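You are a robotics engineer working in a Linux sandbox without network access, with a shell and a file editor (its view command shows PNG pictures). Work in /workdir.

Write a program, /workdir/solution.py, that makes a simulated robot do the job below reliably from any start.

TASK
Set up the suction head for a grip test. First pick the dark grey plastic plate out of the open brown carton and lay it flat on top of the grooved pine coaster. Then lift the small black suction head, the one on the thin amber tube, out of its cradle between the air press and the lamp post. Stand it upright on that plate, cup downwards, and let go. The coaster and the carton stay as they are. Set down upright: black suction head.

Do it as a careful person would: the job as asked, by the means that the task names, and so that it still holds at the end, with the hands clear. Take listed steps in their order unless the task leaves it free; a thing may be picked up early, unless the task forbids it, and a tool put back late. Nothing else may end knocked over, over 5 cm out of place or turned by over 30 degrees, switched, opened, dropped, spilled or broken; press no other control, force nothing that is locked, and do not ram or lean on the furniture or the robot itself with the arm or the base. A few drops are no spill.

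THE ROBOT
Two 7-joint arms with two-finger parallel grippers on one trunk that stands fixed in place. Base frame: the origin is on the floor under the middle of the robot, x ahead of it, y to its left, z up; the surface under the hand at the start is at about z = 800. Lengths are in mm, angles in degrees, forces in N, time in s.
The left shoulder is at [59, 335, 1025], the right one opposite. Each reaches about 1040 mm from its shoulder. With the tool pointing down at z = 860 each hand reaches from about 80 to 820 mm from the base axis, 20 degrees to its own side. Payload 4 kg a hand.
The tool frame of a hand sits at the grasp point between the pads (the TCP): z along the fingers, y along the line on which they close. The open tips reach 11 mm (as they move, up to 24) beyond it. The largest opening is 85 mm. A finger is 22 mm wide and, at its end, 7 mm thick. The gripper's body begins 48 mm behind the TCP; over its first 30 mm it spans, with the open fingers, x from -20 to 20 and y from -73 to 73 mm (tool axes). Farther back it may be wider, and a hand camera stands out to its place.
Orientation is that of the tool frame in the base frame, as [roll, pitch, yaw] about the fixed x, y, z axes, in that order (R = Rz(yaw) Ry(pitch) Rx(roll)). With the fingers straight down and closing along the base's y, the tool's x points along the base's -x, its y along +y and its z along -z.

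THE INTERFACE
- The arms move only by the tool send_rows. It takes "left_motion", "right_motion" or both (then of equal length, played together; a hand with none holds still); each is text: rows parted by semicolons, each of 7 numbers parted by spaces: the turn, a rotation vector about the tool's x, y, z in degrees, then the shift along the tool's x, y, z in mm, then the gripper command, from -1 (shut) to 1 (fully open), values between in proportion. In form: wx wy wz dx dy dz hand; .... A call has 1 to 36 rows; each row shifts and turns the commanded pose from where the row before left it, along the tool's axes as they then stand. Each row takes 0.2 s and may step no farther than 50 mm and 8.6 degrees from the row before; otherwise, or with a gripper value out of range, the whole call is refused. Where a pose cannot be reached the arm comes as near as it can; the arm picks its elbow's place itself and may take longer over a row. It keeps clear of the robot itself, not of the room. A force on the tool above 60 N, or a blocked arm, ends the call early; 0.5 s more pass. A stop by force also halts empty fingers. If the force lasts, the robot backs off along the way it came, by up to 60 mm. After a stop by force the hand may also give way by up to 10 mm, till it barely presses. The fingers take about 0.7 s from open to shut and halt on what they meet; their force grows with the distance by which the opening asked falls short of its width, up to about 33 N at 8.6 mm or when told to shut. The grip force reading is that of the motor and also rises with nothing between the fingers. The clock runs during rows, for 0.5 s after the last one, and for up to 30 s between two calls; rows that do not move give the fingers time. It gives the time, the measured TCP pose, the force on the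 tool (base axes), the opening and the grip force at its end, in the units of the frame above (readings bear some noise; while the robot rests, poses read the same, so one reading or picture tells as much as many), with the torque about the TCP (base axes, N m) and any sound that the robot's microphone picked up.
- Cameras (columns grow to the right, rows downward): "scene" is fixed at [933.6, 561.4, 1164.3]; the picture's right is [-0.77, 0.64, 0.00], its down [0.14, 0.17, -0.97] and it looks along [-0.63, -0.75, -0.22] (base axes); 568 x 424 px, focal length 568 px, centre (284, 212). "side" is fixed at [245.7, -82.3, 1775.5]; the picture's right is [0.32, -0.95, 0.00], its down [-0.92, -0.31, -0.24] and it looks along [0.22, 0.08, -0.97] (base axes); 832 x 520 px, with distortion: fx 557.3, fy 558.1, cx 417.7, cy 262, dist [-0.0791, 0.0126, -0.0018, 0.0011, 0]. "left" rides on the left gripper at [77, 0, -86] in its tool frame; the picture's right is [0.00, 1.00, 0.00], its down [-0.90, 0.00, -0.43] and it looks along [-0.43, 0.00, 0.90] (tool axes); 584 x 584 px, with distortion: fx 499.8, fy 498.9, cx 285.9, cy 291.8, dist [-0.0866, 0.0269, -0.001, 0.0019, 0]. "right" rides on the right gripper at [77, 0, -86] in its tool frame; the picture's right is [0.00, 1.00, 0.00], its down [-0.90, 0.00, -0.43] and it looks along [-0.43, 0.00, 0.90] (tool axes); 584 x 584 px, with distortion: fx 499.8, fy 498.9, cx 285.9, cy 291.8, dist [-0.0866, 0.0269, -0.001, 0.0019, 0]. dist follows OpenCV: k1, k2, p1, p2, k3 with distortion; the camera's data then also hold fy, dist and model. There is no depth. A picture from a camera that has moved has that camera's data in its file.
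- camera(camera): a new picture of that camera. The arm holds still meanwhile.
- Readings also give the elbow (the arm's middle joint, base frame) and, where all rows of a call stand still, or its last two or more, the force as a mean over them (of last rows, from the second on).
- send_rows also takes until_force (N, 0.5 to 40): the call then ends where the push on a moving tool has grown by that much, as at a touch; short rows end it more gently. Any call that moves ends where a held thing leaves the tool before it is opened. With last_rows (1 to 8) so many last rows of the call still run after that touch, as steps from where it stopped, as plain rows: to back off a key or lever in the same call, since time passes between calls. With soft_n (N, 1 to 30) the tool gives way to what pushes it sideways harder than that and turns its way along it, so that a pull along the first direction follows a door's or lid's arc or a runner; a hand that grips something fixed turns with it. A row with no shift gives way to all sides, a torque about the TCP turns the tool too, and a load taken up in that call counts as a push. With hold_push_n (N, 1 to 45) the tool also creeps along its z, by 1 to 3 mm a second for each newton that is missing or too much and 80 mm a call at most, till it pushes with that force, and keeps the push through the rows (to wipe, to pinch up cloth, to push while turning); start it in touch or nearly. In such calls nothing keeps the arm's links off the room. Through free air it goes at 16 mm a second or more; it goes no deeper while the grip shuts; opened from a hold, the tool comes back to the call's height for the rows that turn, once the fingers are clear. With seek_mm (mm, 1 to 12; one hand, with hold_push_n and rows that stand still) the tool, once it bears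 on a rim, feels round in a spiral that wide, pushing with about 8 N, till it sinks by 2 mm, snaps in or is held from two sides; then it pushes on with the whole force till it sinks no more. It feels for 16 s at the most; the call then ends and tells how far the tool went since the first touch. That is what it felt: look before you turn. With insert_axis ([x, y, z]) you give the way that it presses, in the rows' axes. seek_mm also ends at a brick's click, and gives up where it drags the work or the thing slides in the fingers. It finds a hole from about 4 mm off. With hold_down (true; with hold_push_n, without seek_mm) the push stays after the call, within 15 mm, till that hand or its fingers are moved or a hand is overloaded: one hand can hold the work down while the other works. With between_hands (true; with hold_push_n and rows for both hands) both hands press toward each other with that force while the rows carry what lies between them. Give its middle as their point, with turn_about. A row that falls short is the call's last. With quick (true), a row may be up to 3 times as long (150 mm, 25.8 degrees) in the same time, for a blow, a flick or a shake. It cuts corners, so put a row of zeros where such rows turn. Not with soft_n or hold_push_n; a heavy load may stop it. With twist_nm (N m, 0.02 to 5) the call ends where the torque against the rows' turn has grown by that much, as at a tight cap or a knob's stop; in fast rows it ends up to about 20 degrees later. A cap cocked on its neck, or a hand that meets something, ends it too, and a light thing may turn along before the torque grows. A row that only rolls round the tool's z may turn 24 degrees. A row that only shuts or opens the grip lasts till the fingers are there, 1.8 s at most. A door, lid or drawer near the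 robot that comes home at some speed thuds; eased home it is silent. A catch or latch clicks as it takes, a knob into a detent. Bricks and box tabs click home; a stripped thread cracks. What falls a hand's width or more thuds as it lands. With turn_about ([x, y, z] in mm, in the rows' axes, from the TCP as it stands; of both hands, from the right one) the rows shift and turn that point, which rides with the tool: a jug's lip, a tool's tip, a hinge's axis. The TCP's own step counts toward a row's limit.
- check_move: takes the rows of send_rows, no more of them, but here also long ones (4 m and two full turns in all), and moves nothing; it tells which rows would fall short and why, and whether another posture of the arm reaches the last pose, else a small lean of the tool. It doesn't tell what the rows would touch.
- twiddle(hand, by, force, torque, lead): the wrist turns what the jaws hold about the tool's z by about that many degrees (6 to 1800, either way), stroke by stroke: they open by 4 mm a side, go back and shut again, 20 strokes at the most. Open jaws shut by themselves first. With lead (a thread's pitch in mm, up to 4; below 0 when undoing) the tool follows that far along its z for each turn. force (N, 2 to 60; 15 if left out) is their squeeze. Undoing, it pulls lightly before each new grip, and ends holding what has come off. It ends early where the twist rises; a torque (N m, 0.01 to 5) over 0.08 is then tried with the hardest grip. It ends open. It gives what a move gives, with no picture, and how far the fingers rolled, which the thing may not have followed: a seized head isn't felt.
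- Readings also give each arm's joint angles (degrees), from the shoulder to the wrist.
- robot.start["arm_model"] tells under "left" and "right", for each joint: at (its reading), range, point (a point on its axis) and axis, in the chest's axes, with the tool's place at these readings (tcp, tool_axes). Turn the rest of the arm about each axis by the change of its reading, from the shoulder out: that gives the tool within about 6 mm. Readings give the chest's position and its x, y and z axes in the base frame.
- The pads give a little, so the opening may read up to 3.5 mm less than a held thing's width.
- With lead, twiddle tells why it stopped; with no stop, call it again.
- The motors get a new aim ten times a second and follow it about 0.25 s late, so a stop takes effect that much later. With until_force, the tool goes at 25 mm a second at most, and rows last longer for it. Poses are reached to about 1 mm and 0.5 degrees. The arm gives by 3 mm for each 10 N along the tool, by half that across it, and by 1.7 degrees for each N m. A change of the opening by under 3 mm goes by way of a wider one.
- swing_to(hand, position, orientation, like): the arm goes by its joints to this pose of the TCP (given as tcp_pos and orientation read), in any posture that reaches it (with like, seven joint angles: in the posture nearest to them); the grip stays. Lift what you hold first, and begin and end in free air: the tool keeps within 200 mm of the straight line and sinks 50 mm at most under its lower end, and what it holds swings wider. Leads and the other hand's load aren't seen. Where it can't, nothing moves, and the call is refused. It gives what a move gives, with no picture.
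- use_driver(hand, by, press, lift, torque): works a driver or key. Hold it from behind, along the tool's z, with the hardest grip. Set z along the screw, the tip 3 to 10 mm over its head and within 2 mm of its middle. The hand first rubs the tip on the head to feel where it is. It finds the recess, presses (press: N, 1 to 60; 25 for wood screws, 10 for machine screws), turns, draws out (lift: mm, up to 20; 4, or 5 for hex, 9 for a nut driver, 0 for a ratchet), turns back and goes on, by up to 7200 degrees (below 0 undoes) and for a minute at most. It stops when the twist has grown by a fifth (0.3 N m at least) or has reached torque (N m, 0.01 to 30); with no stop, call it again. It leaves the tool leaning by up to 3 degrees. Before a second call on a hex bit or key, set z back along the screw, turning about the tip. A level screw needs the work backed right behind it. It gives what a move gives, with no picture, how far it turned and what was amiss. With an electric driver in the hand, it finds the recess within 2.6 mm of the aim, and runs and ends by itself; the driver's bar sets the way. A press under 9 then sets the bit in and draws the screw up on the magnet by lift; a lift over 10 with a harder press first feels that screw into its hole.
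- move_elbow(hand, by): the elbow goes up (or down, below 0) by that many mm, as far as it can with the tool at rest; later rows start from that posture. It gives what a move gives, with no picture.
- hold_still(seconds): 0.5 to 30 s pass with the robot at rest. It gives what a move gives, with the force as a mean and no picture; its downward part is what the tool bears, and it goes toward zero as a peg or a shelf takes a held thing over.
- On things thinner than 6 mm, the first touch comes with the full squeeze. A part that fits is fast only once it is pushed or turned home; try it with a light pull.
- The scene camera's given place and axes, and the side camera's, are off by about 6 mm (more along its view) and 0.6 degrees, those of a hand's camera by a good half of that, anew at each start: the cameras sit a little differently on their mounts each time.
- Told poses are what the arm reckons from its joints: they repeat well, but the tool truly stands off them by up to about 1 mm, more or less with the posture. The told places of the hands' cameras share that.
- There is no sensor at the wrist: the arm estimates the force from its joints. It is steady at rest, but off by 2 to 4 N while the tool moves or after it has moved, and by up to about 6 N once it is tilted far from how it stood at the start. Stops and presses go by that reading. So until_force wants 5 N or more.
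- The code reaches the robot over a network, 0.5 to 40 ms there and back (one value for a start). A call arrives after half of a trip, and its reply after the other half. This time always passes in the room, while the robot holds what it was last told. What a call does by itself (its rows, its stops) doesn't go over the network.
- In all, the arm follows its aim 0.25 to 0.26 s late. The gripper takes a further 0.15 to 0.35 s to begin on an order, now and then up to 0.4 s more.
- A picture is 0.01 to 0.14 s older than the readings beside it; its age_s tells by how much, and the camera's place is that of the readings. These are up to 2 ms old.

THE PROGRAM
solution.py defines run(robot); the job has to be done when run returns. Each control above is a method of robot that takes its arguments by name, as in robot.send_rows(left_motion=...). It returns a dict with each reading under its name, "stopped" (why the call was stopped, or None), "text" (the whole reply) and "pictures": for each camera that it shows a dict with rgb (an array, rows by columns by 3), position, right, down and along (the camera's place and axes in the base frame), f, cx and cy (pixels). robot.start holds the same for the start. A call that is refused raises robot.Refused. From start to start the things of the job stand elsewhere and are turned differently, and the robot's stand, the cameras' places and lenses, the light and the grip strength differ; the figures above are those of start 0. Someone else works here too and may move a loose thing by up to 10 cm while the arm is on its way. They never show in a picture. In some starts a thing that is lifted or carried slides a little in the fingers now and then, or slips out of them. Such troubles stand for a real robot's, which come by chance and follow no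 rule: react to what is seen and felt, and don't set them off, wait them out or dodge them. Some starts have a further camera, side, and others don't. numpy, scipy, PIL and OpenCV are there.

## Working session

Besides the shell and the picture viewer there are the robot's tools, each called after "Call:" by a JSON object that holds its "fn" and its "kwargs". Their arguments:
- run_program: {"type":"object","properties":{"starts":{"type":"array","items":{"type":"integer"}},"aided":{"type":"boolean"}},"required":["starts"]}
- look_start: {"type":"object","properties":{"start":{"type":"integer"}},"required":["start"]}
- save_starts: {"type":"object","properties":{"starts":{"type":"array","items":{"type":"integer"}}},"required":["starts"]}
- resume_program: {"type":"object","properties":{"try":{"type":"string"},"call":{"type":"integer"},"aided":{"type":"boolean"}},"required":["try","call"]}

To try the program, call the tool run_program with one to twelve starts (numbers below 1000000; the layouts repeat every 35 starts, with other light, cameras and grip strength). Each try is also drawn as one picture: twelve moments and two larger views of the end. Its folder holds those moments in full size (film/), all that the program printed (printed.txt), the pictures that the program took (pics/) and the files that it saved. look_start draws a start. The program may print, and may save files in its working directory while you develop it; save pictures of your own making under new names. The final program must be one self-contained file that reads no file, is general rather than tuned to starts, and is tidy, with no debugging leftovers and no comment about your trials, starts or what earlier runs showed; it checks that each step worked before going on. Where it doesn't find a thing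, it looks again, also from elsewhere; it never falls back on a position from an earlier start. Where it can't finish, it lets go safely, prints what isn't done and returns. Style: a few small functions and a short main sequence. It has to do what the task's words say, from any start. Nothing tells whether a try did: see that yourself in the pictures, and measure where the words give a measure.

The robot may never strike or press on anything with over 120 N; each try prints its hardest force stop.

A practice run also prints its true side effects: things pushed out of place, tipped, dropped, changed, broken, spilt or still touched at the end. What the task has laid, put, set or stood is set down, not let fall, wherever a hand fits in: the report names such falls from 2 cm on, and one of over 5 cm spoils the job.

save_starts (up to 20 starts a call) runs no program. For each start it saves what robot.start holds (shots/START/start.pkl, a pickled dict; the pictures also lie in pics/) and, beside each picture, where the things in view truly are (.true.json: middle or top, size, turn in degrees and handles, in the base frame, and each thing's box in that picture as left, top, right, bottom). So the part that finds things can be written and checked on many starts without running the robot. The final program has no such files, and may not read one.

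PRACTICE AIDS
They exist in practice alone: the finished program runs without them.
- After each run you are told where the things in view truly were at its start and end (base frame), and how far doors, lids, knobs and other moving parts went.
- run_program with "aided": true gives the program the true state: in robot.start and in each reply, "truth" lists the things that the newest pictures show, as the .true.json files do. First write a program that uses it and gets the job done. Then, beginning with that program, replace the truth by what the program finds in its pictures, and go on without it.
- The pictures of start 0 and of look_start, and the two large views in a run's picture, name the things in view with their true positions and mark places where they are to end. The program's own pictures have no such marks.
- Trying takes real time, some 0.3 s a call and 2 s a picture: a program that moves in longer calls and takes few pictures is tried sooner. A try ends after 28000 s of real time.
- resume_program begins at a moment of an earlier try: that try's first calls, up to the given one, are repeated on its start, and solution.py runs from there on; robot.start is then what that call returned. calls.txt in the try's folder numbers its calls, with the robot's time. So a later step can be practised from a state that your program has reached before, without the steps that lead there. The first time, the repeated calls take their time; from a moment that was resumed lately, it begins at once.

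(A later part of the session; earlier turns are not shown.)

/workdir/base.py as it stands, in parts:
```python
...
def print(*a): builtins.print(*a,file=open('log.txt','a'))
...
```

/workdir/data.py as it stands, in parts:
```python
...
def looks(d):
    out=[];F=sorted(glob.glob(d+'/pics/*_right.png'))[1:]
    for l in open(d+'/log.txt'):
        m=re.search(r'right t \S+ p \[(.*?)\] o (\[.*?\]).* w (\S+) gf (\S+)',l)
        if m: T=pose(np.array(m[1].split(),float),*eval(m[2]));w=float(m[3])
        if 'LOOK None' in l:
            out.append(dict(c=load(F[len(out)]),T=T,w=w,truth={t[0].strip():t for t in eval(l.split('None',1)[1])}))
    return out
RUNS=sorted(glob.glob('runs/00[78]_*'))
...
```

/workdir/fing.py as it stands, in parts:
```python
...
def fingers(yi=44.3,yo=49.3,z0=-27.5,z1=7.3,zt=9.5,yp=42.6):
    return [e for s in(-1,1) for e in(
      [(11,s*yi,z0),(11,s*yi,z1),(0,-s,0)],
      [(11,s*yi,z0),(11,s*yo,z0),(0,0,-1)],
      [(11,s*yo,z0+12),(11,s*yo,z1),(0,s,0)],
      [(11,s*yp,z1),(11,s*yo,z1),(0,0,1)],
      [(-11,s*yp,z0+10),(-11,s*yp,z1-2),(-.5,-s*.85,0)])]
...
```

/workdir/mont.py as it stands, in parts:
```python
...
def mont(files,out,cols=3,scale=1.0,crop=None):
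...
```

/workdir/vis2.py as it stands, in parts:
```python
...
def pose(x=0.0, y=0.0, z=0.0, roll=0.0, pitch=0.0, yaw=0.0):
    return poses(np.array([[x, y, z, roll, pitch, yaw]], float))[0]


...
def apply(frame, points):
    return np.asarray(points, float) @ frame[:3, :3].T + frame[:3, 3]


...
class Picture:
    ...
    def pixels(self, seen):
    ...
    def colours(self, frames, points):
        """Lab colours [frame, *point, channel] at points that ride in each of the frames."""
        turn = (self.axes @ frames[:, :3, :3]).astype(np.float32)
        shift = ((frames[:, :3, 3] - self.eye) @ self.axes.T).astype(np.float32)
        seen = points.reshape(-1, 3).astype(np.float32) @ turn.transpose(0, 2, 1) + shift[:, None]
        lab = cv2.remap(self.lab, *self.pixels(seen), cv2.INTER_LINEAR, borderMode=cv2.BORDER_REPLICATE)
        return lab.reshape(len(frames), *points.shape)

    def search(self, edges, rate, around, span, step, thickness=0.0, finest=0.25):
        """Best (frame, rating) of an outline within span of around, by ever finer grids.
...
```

```bash
cd /workdir && cat vis2.py && echo ------- && cat fing.py && echo ------- && cat data.py && echo ------ && cat geo.py && echo ----- && cat mont.py && echo ---- && cat cal1.py
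```

```text
import itertools

import cv2
import numpy as np
from scipy.spatial.transform import Rotation


def pose(x=0.0, y=0.0, z=0.0, roll=0.0, pitch=0.0, yaw=0.0):
    return poses(np.array([[x, y, z, roll, pitch, yaw]], float))[0]


def poses(values):
    frames = np.tile(np.eye(4), (len(values), 1, 1))
    frames[:, :3, :3] = Rotation.from_euler("xyz", values[:, 3:], degrees=True).as_matrix()
    frames[:, :3, 3] = values[:, :3]
    return frames


def apply(frame, points):
    return np.asarray(points, float) @ frame[:3, :3].T + frame[:3, 3]


def rectangle(x0, x1, half_width, z=0.0):
    """Sides of a level rectangle as (start, end, outward): first the two along x, then the ends."""
    w = half_width
    return [[(x0, -w, z), (x1, -w, z), (0, -1, 0)], [(x0, w, z), (x1, w, z), (0, 1, 0)],
            [(x0, -w, z), (x0, w, z), (-1, 0, 0)], [(x1, -w, z), (x1, w, z), (1, 0, 0)]]


class Picture:
    def __init__(self, data, mount_error=(0, 0, 0)):
        self.axes = np.array([data["right"], data["down"], data["along"]], float)
        self.eye = np.array(data["position"], float) + mount_error
        self.focal = np.array([data["f"], data.get("fy", data["f"])])
        self.centre = np.array([data["cx"], data["cy"]])
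        self.dist = np.array(data.get("dist", np.zeros(5)))
        rgb = np.asarray(data["rgb"], np.float32)
        self.lab = cv2.cvtColor(cv2.GaussianBlur(rgb, (0, 0), 1.0) / 255, cv2.COLOR_RGB2Lab)

    def pixels(self, seen):
        x, y = (np.clip(seen[..., k] / np.maximum(seen[..., 2], 1), -1, 1) for k in (0, 1))
        k1, k2, p1, p2, k3 = map(float, self.dist)
        r = x * x + y * y
        gain = 1 + r * (k1 + r * (k2 + r * k3))
        u = x * gain + 2 * p1 * x * y + p2 * (r + 2 * x * x)
        v = y * gain + 2 * p2 * x * y + p1 * (r + 2 * y * y)
        return u * float(self.focal[0]) + float(self.centre[0]), v * float(self.focal[1]) + float(self.centre[1])

    def colours(self, frames, points):
        """Lab colours [frame, *point, channel] at points that ride in each of the frames."""
        turn = (self.axes @ frames[:, :3, :3]).astype(np.float32)
        shift = ((frames[:, :3, 3] - self.eye) @ self.axes.T).astype(np.float32)
        seen = points.reshape(-1, 3).astype(np.float32) @ turn.transpose(0, 2, 1) + shift[:, None]
        lab = cv2.remap(self.lab, *self.pixels(seen), cv2.INTER_LINEAR, borderMode=cv2.BORDER_REPLICATE)
        return lab.reshape(len(frames), *points.shape)

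    def search(self, edges, rate, around, span, step, thickness=0.0, finest=0.25):
        """Best (frame, rating) of an outline within span of around, by ever finer grids.

        span is (x, y, z, roll, pitch, yaw); rate judges the colours just inside and outside the edges."""
        start, end, out = np.array(edges, float).transpose(1, 0, 2)
        lever = np.linalg.norm(np.r_[start, end], axis=1).max()
        unit = np.r_[1, 1, 1, [np.degrees(1 / lever)] * 3]
        span, count = np.array(span, float), 5
        while True:
            on = start[:, None] + np.linspace(0.1, 0.9, count)[:, None] * (end - start)[:, None]
            faces_eye = ((apply(np.linalg.inv(around), self.eye) - start) * out).sum(axis=1) > 0
            gap = out[:, None] * (step + 0.25)
            points = np.stack([on - gap, on + gap - np.outer(faces_eye, [0, 0, thickness])[:, None]])
            ticks = [np.arange(-(n := round(s / (step * u))), n + 1) * step * u for s, u in zip(span, unit)]
            grid = np.stack(np.meshgrid(*ticks), -1).reshape(-1, 6)
            ratings = np.concatenate([rate(*self.colours(around @ poses(part), points).swapaxes(0, 1))
                                      for part in np.array_split(grid, len(grid) // 4000 + 1)])
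            around = around @ pose(*grid[ratings.argmax()])
            if step <= finest:
                return around, ratings.max()
            span, step, count = (span > 0) * unit * step * 1.5, step / 2, 12


def contrast(inside, outside):
    """Per edge, how clearly the two sides differ."""
    return np.log1p(np.linalg.norm(inside - outside, axis=-1) / 2).mean(axis=-1)
-------
from vis2 import *
import pickle,glob,json
from geo import load
import data
np.set_printoptions(suppress=True,precision=1,linewidth=200)
def fingers(yi=44.3,yo=49.3,z0=-27.5,z1=7.3,zt=9.5,yp=42.6):
    return [e for s in(-1,1) for e in(
      [(11,s*yi,z0),(11,s*yi,z1),(0,-s,0)],
      [(11,s*yi,z0),(11,s*yo,z0),(0,0,-1)],
      [(11,s*yo,z0+12),(11,s*yo,z1),(0,s,0)],
      [(11,s*yp,z1),(11,s*yo,z1),(0,0,1)],
      [(-11,s*yp,z0+10),(-11,s*yp,z1-2),(-.5,-s*.85,0)])]
def rate(i,o):
    c=contrast(i,o); lighter=np.log1p(np.maximum(i[...,0]-o[...,0],0)/2).mean(-1)
    return c.mean(1)+lighter[:,[0,5]].min(1)+.5*lighter[:,[1,6]].mean(1)-.1*i[:,[0,5],:,0].std(-1).mean(1)
if __name__=='__main__':
  cal=pickle.load(open('cal.pkl','rb')); D=[]
  import time
  for d in data.RUNS:
    l=data.looks(d)[0]; P=Picture(l['c']); t=time.time()
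    F,r=P.search(fingers(),rate,l['T'],(10,10,14,0,0,0),1.0)
    e=-(np.linalg.inv(l['T'])@F)[:3,3]
    x=cal[d]; tip=np.array([-66,0,80.]); eff=x[:3]+np.cross(np.radians(x[3:6]),tip)
    print(d,e,e-eff,round(r,2),round(time.time()-t,2)); D.append(e-eff)
  print(np.mean(D,0),np.std(D,0))
  A=[]
  for s in range(35):
    st=pickle.load(open(f'shots/{s}/start.pkl','rb'))
    for h in('left','right'):
        T=pose(*st[h+'_tcp_pos'],*st[h+'_orientation']); F,r=Picture(st['pictures'][h]).search(fingers(),rate,T,(10,10,14,0,0,0),1.0)
        A.append([*-(np.linalg.inv(T)@F)[:3,3],r])
  A=np.array(A); print(A.mean(0),A.std(0),A.min(0),A.max(0)); print(np.sort(A[:,3]))
-------
import re,glob,json,numpy as np
from geo import load
from vis import *
def looks(d):
    out=[];F=sorted(glob.glob(d+'/pics/*_right.png'))[1:]
    for l in open(d+'/log.txt'):
        m=re.search(r'right t \S+ p \[(.*?)\] o (\[.*?\]).* w (\S+) gf (\S+)',l)
        if m: T=pose(np.array(m[1].split(),float),*eval(m[2]));w=float(m[3])
        if 'LOOK None' in l:
            out.append(dict(c=load(F[len(out)]),T=T,w=w,truth={t[0].strip():t for t in eval(l.split('None',1)[1])}))
    return out
RUNS=sorted(glob.glob('runs/00[78]_*'))
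def draw(P,c,edges,F,info=None,s=2,crop=None):
    im=cv2.resize((255*(c['bgr']/255.)**.75).astype('uint8'),None,fx=s,fy=s,interpolation=cv2.INTER_CUBIC)
    for a,b in edges:
        for p in P.pixels(apply(F,np.linspace(a,b,40))): cv2.circle(im,tuple(((p+.5)*s-.5).round().astype(int)),0,(0,255,0),-1)
    if info is not None:
        for p,sh,m in zip(*info): cv2.circle(im,tuple(((p+.5)*s-.5).round().astype(int)),2,(255,128,0) if sh and abs(m)<1 else (0,0,255),-1)
    if crop:
        u=(P.pixels(apply(F,np.mean(edges,axis=(0,1))))*s).astype(int); o=np.clip(u-crop//2,0,im.shape[0]-crop); im=im[o[1]:o[1]+crop,o[0]:o[0]+crop]
    return im
------
import json,glob,pickle,numpy as np,cv2
def truth(s):
    T={}
    for f in glob.glob(f'/workdir/shots/{s}/pics/*.true.json'):
        for t in json.load(open(f))['things']: T[t['name']]=t
    return T
def off(s):
    return np.array(truth(s)['black suction head']['centre'])-[653,-245,885]
def load(path,shift=(0,0,0)):
    c=json.load(open(path.replace('.png','.json')))
    for k in('position','right','down','along'): c[k]=np.array(c[k],float)
    c['position']=c['position']-np.array(shift)
    c['bgr']=cv2.imread(path); c['rgb']=c['bgr'][...,::-1].copy()
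    return c
def cam(s,name): return load(f'/workdir/shots/{s}/pics/000_{name}.png',off(s))
def KD(c): return np.array([[c['f'],0,c['cx']],[0,c.get('fy',c['f']),c['cy']],[0,0,1.]]),np.array(c.get('dist',[0]*5),float)
def RR(c): return np.array([c['right'],c['down'],c['along']])
def proj(c,P):
    P=np.asarray(P,float).reshape(-1,3); q=(P-c['position'])@RR(c).T
    K,D=KD(c)
    return cv2.projectPoints(q,np.zeros(3),np.zeros(3),K,D)[0].reshape(-1,2)
def ray(c,uv):
    K,D=KD(c); n=cv2.undistortPoints(np.asarray(uv,float).reshape(-1,1,2),K,D).reshape(-1,2)
    d=np.c_[n,np.ones(len(n))]@RR(c); return d/np.linalg.norm(d,axis=1)[:,None]
def onz(c,uv,z):
    d=ray(c,uv); return c['position']+d*((z-c['position'][2])/d[:,2])[:,None]
def onax(c,uv,ax,v):
    d=ray(c,uv); return c['position']+d*((v-c['position'][ax])/d[:,ax])[:,None]
def tri(obs):
    A=np.zeros((3,3));b=np.zeros(3)
    for c,uv in obs:
        d=ray(c,uv)[0];M=np.eye(3)-np.outer(d,d);A+=M;b+=M@c['position']
    p=np.linalg.solve(A,b)
    return p.round(1),[round(float(np.linalg.norm(proj(c,p)[0]-uv)),1) for c,uv in obs]
def box(im,c,lo,hi,col=(0,255,0),s=1,o=(0,0)):
    import itertools
    V=np.array(list(itertools.product(*zip(lo,hi))),float)
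    for i in range(8):
        for j in range(i):
            if bin(i^j).count('1')==1:
                P=np.linspace(V[i],V[j],30); q=(P-c['position'])@RR(c).T
                ok=(q[:,2]>20)&(np.hypot(q[:,0],q[:,1])<1.2*q[:,2])
                if ok.sum()>1: cv2.polylines(im,[(((proj(c,P[ok])-o+.5)*s-.5)*16).astype('int32')],False,col,1,cv2.LINE_AA,4)
-----
import sys,cv2,numpy as np
def mont(files,out,cols=3,scale=1.0,crop=None):
    ims=[]
    for f in files:
        im=cv2.imread(f) if isinstance(f,str) else f
        if crop: im=im[crop[1]:crop[3],crop[0]:crop[2]]
        ims.append(cv2.resize(im,None,fx=scale,fy=scale,interpolation=cv2.INTER_CUBIC if scale>1 else cv2.INTER_AREA))
    h=max(i.shape[0] for i in ims);w=max(i.shape[1] for i in ims)
    rows=(len(ims)+cols-1)//cols
    M=np.zeros((rows*h,cols*w,3),np.uint8)
    for k,i in enumerate(ims):
        M[k//cols*h:k//cols*h+i.shape[0],k%cols*w:k%cols*w+i.shape[1]]=i
    cv2.imwrite(out,M)
----
from data import *
import pickle
np.set_printoptions(suppress=True,precision=2,linewidth=200)
def square(a,b): 
    P=np.array([[-a,-b,0],[a,-b,0],[a,b,0],[-a,b,0]])/2; return [np.array([P[i],P[(i+1)%4]]) for i in range(4)]
def pic(l,x):
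    R=l['T'][:3,:3]; P=Picture(l['c'],R@x[:3]); P.axes=P.axes@(R@Rotation.from_rotvec(np.radians(x[3:6])).as_matrix()@R.T).T; return P
if __name__=='__main__':
  res={}
  for d in RUNS:
    L=looks(d); x=np.zeros(12)
    for stage in (1,2,3):
      obs=[]
      for k,name,size,z,sides in[(0,'plate',(87,51),818.7,(0,1,2,3)),(1,'plate',(87,51),818.7,(0,1,2,3)),(7,'oaster',(95,95),870,(1,3)),(4,'oaster',(95,95),870,(1,2,3)),(-1,'oaster',(95,95),870,(0,1,3)),(10,'n head',(34,16),908,(0,1,2,3))][:(2,5,6)[stage-1]]:
        l=L[k]; t=l['truth'][name]; P=pic(l,x); F=pose((*t[1][:2],z),yaw=t[2])
        if name=='n head': F=F@pose((-14,0,0))
        E=[square(*size)[i] for i in sides]
        v,q,(found,sharp,miss)=P.fit(E,lambda v:F@pose(v[:3],yaw=v[3]),np.array([5,5,5,2.]),(20,14,8,4,2) if stage==1 else (5,3,2))
        along=np.linspace(0.1,0.9,16)[:,None]; pts=np.concatenate([a+along*(b-a) for a,b in E]); ah=pts+np.repeat([(b-a)*.01 for a,b in E],16,0)
        tg=P.pixels(apply(F,ah))-P.pixels(apply(F,pts)); n=tg[:,::-1]*[1,-1]/np.linalg.norm(tg,axis=1)[:,None]
        ok=sharp&(abs(miss)<1); obs.append((l,Picture(l['c']),name,F,pts[ok],found[ok],n[ok]))
      def f(x):
        r=[]
        for l,P,name,F,pts,found,n in obs:
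            i=['plate','oaster','n head'].index(name)*2+6
            W=apply(pose(np.r_[x[i:i+2],0])@F,pts)
            R=l['T'][:3,:3]; dR=R@Rotation.from_rotvec(np.radians(x[3:6])).as_matrix()@R.T
            W=(W-P.eye-R@x[:3])@dR+P.eye
            r.append(((P.pixels(W)-found)*n).sum(1))
        return np.r_[np.concatenate(r),x[6:]*6,x[3:6]*12]
      x=least_squares(f,x,loss='linear').x
    res[d]=x; print(d[5:],x,f(x).std().round(2),[len(o[4]) for o in obs])
  pickle.dump(res,open('cal.pkl','wb'))
```

```bash
cd /workdir && ls runs && python -c "
from mont import *
import glob
F=sorted(glob.glob('runs/007_start2/pics/*_right.png') or glob.glob(sorted(glob.glob('runs/007_*'))[0]+'/pics/*_right.png'))
print(len(F))
mont([F[i+1] for i in (0,1,2,3,4,5,6,7,8,9,10,11,12,13,14,17)],'v/a.png',4,0.75)
"; sed -i 's/i\[:,\[0,5\],:,0\]/i[...,0][:,[0,5]]/' fing.py; python fing.py
```

```text
003_start0
004_start0
005_start1
006_start10
006_start11
006_start19
006_start2
006_start21
006_start3
006_start4
006_start7
007_start2
007_start21
008_start10
008_start11
008_start13
008_start19
008_start24
008_start3
008_start4
008_start7
19
runs/007_start2 [-1.8  1.8  3.8] [-0.6 -0.9 -0.4] 5.36 0.07
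runs/007_start21 [ 1.7 -2.5  3. ] [ 0.4 -0.1  0.4] 5.63 0.07
runs/008_start10 [ 1.  -0.5 -1.5] [ 0.6 -0.1  0.4] 5.47 0.07
runs/008_start11 [-3.   0.3  2.8] [-0.3 -0.7  0.5] 5.06 0.07
runs/008_start13 [-5.   3.5  5. ] [-0.3  0.1 -0.8] 4.45 0.06
runs/008_start19 [ 0.5  3.  -7.2] [-2.   0.2 -0.2] 4.99 0.07
runs/008_start24 [-3.5  0.5  1.8] [ 0.7  0.9 -0.5] 5.63 0.07
runs/008_start3 [ 1.2 -1.  -1.3] [-0.7 -0.6  0.7] 5.3 0.07
runs/008_start4 [ 2.2 -3.7 -9.5] [ 0.2 -2.  -1. ] 5.14 0.07
runs/008_start7 [-1.8 -0.2 -3. ] [ 0.4 -0.3 -0. ] 5.0 0.07
[-0.2 -0.3 -0.1] [0.8 0.8 0.5]
[-0.1 -0.2 -0.2  5.2] [2.7 2.2 3.8 0.3] [ -6.5  -5.2 -10.5   4. ] [6.  4.8 8.  5.9]
[4.  4.  4.5 4.5 4.6 4.8 4.8 4.8 4.8 4.9 4.9 5.  5.  5.  5.  5.  5.  5.  5.1 5.1 5.1 5.1 5.1 5.1 5.1 5.1 5.1 5.1 5.1 5.1 5.1 5.2 5.2 5.2 5.2 5.2 5.2 5.2 5.2 5.2 5.3 5.3 5.3 5.3 5.3 5.3 5.3 5.3 5.3
 5.3 5.3 5.3 5.3 5.4 5.4 5.4 5.4 5.4 5.5 5.5 5.5 5.5 5.5 5.5 5.6 5.6 5.6 5.7 5.8 5.9]
```

View /workdir/v/a.png

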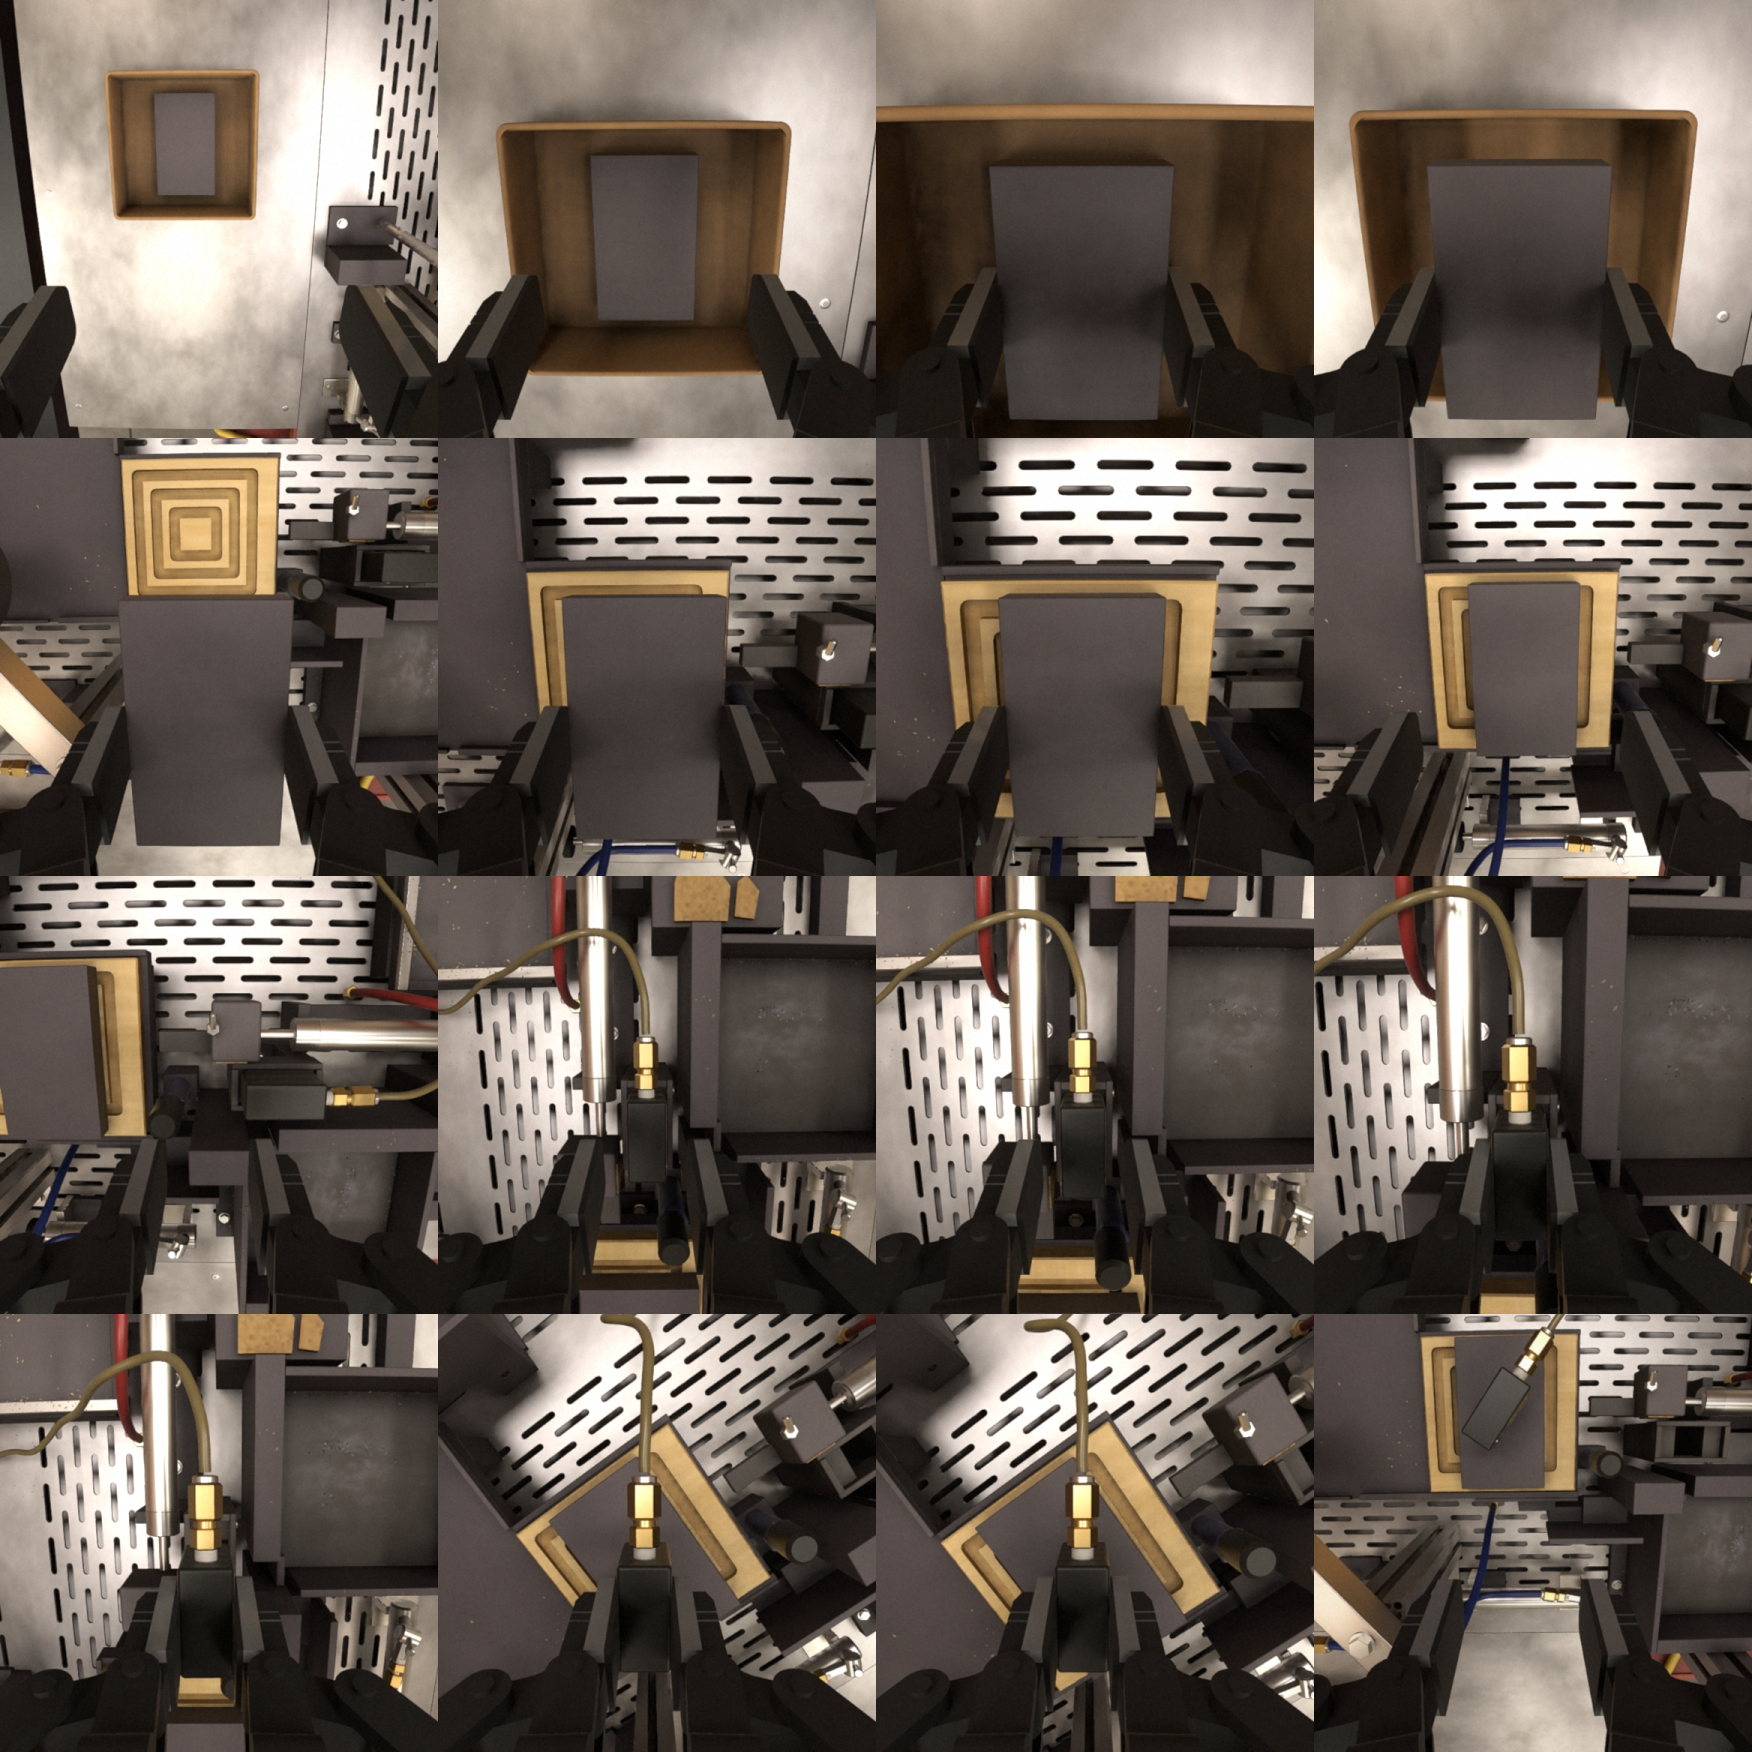

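View /workdir/start0/pics/000_scene.png

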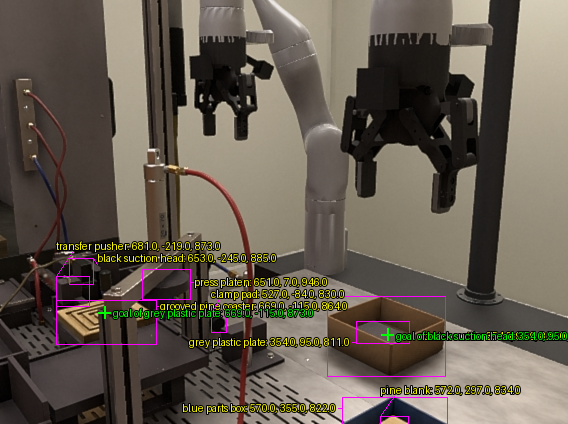

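```bash
cd /workdir
cat > h1.py <<'E'
from vis2 import *
import data,pickle,fing
from mont import mont
def cal(l):
    F,r=Picture(l['c']).search(fing.fingers(),fing.rate,l['T'],(10,10,14,0,0,0),1.0)
    return -(np.linalg.inv(l['T'])@F)[:3,3]
def rect(l,e,F,x0,x1,y0,y1,s=8,grid=10,g=.7):
    P=Picture(l['c'],l['T'][:3,:3]@e)
    X,Y=np.meshgrid(np.arange(x0,x1,1/s),np.arange(y1,y0,-1/s))
    seen=(apply(F,np.stack([X,Y,0*X],-1))-P.eye)@P.axes.T
    u,v=P.pixels(seen); im=cv2.remap(l['c']['bgr'],u.astype('f4'),v.astype('f4'),cv2.INTER_CUBIC)
    im=(255*(im/255.)**g).astype('uint8')
    for x in range(int(np.ceil(x0/grid))*grid,x1,grid):
        for y in range(int(np.ceil(y0/grid))*grid,y1,grid): cv2.circle(im,(int((x-x0)*s),int((y1-y)*s)),2 if x or y else 4,(0,255,0),-1)
    return im
if __name__=='__main__':
    ims=[]
    for d in data.RUNS[2:4]:
        L=data.looks(d); e=cal(L[0]); t=L[10]['truth']['n head']
        for k in(8,10):
          for z in(908,901):
            ims.append(rect(L[k],e,pose(t[1][0],t[1][1]+14,z,yaw=-90),-30,60,-20,20))
    mont(ims,'v/a.png',2)
E
python h1.py
```

```text
(no output)
```

View /workdir/v/a.png

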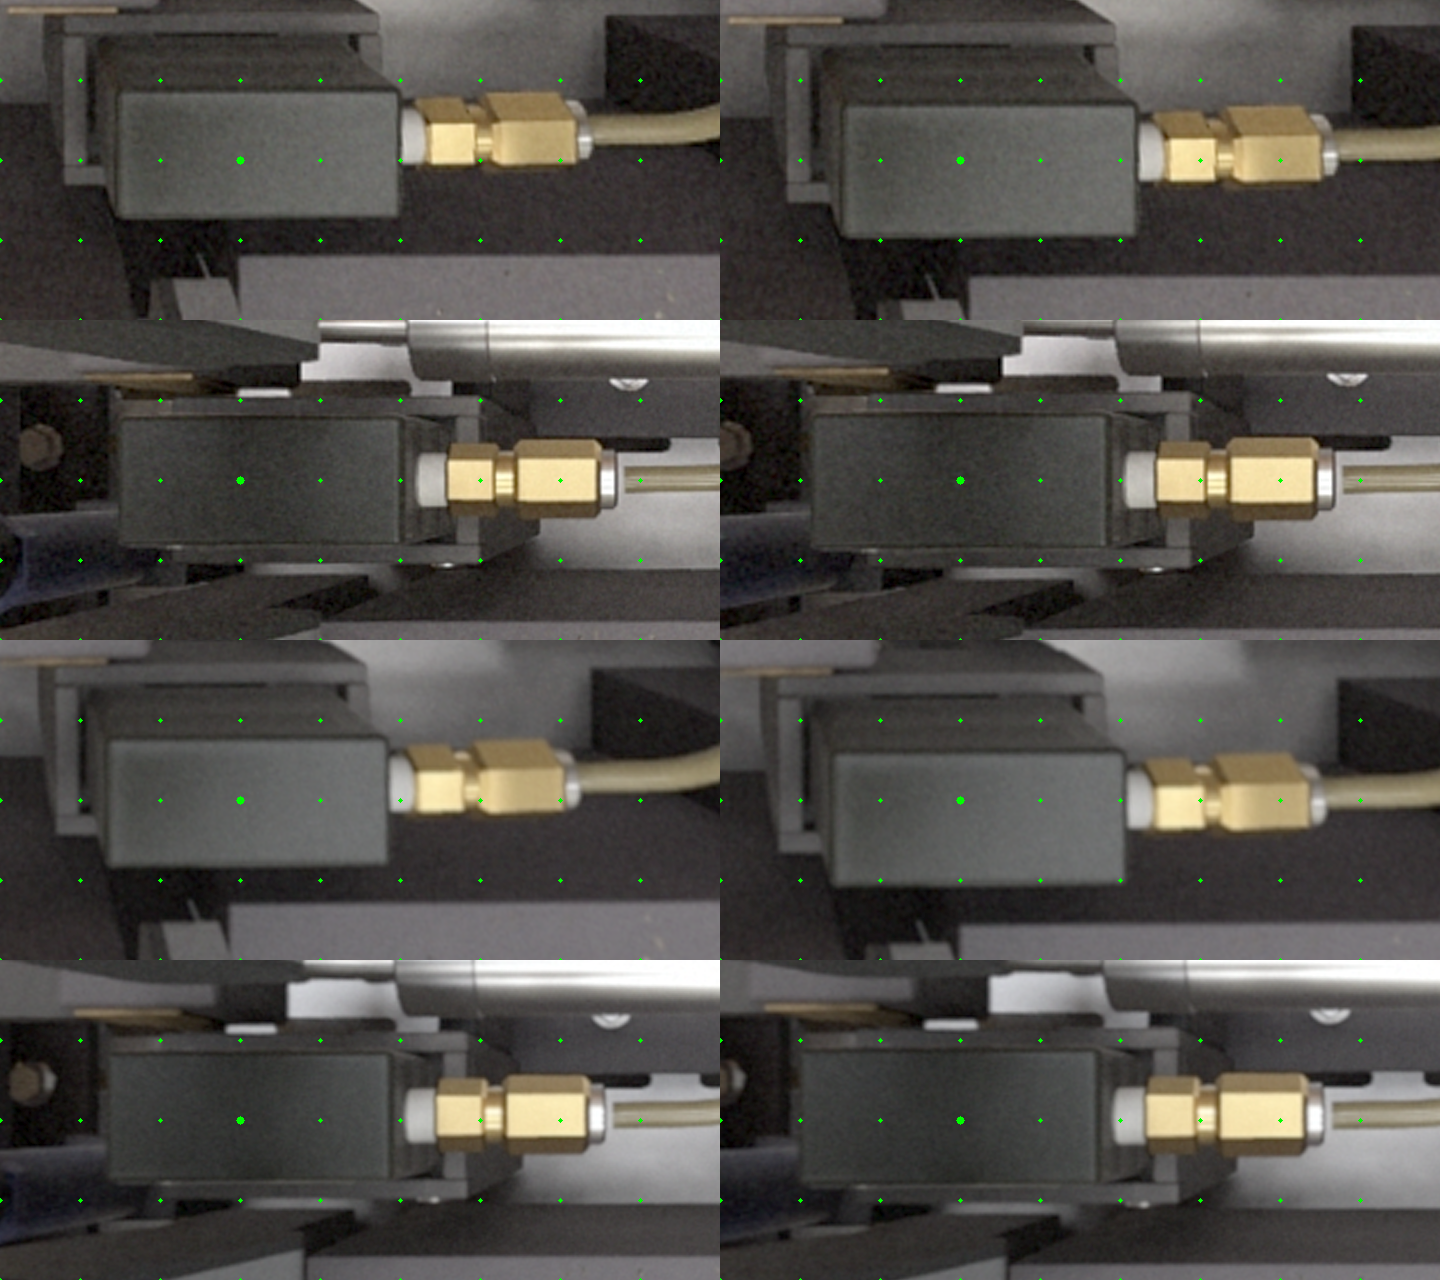

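```bash
cd /workdir && cat > h2.py <<'E'
from h1 import *
ims=[]
for d in data.RUNS[2:5]:
    L=data.looks(d); e=cal(L[0]); t=L[4]['truth']['oaster']; p=L[1]['truth']['plate']; c=L[1]['truth']['carton']
    ims.append(rect(L[4],e,pose(*t[1][:2],870),-70,70,-70,70,s=3))
    ims.append(rect(L[7],e,pose(*t[1][:2],884.7),-70,70,-70,70,s=3))
    ims.append(rect(L[1],e,pose(*p[1][:2],818.7),-70,70,-70,70,s=3))
    ims.append(rect(L[1],e,pose(*c[1][:2],845),-70,70,-70,70,s=3))
    for k,F in((4,pose(*t[1][:2],870)),(1,pose(*p[1][:2],818.7))):
        P=Picture(L[k]['c'],L[k]['T'][:3,:3]@e); print(P.colours(F[None],np.array([[0,0,0],[0,44,0],[0,36,0],[0,52,0],[0,-52,0],[0,90,0],[35,0,0]]))[0].round().astype(int).tolist())
mont(ims,'v/a.png',4)
E
python h2.py
```

```text
[[84, 4, 33], [72, 5, 34], [54, 6, 30], [30, 1, 1], [60, 1, 1], [31, 2, 1], [82, 4, 31]]
[[31, 3, 1], [10, 3, 7], [25, 2, 0], [23, 4, 12], [9, 4, 8], [50, 2, 4], [33, 5, 17]]
[[78, 2, 28], [67, 3, 29], [50, 4, 25], [26, 2, -2], [18, 1, -1], [29, 2, -1], [70, 2, 27]]
[[34, 2, -1], [14, 2, 7], [29, 2, -1], [25, 4, 11], [12, 2, 8], [60, 0, 3], [36, 5, 15]]
[[84, 7, 38], [69, 8, 34], [77, 8, 38], [28, 3, 3], [8, 1, 3], [33, 4, 4], [79, 8, 36]]
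[[29, 3, 3], [9, 3, 7], [25, 3, 3], [20, 5, 12], [9, 4, 9], [47, 3, 8], [31, 7, 17]]
```

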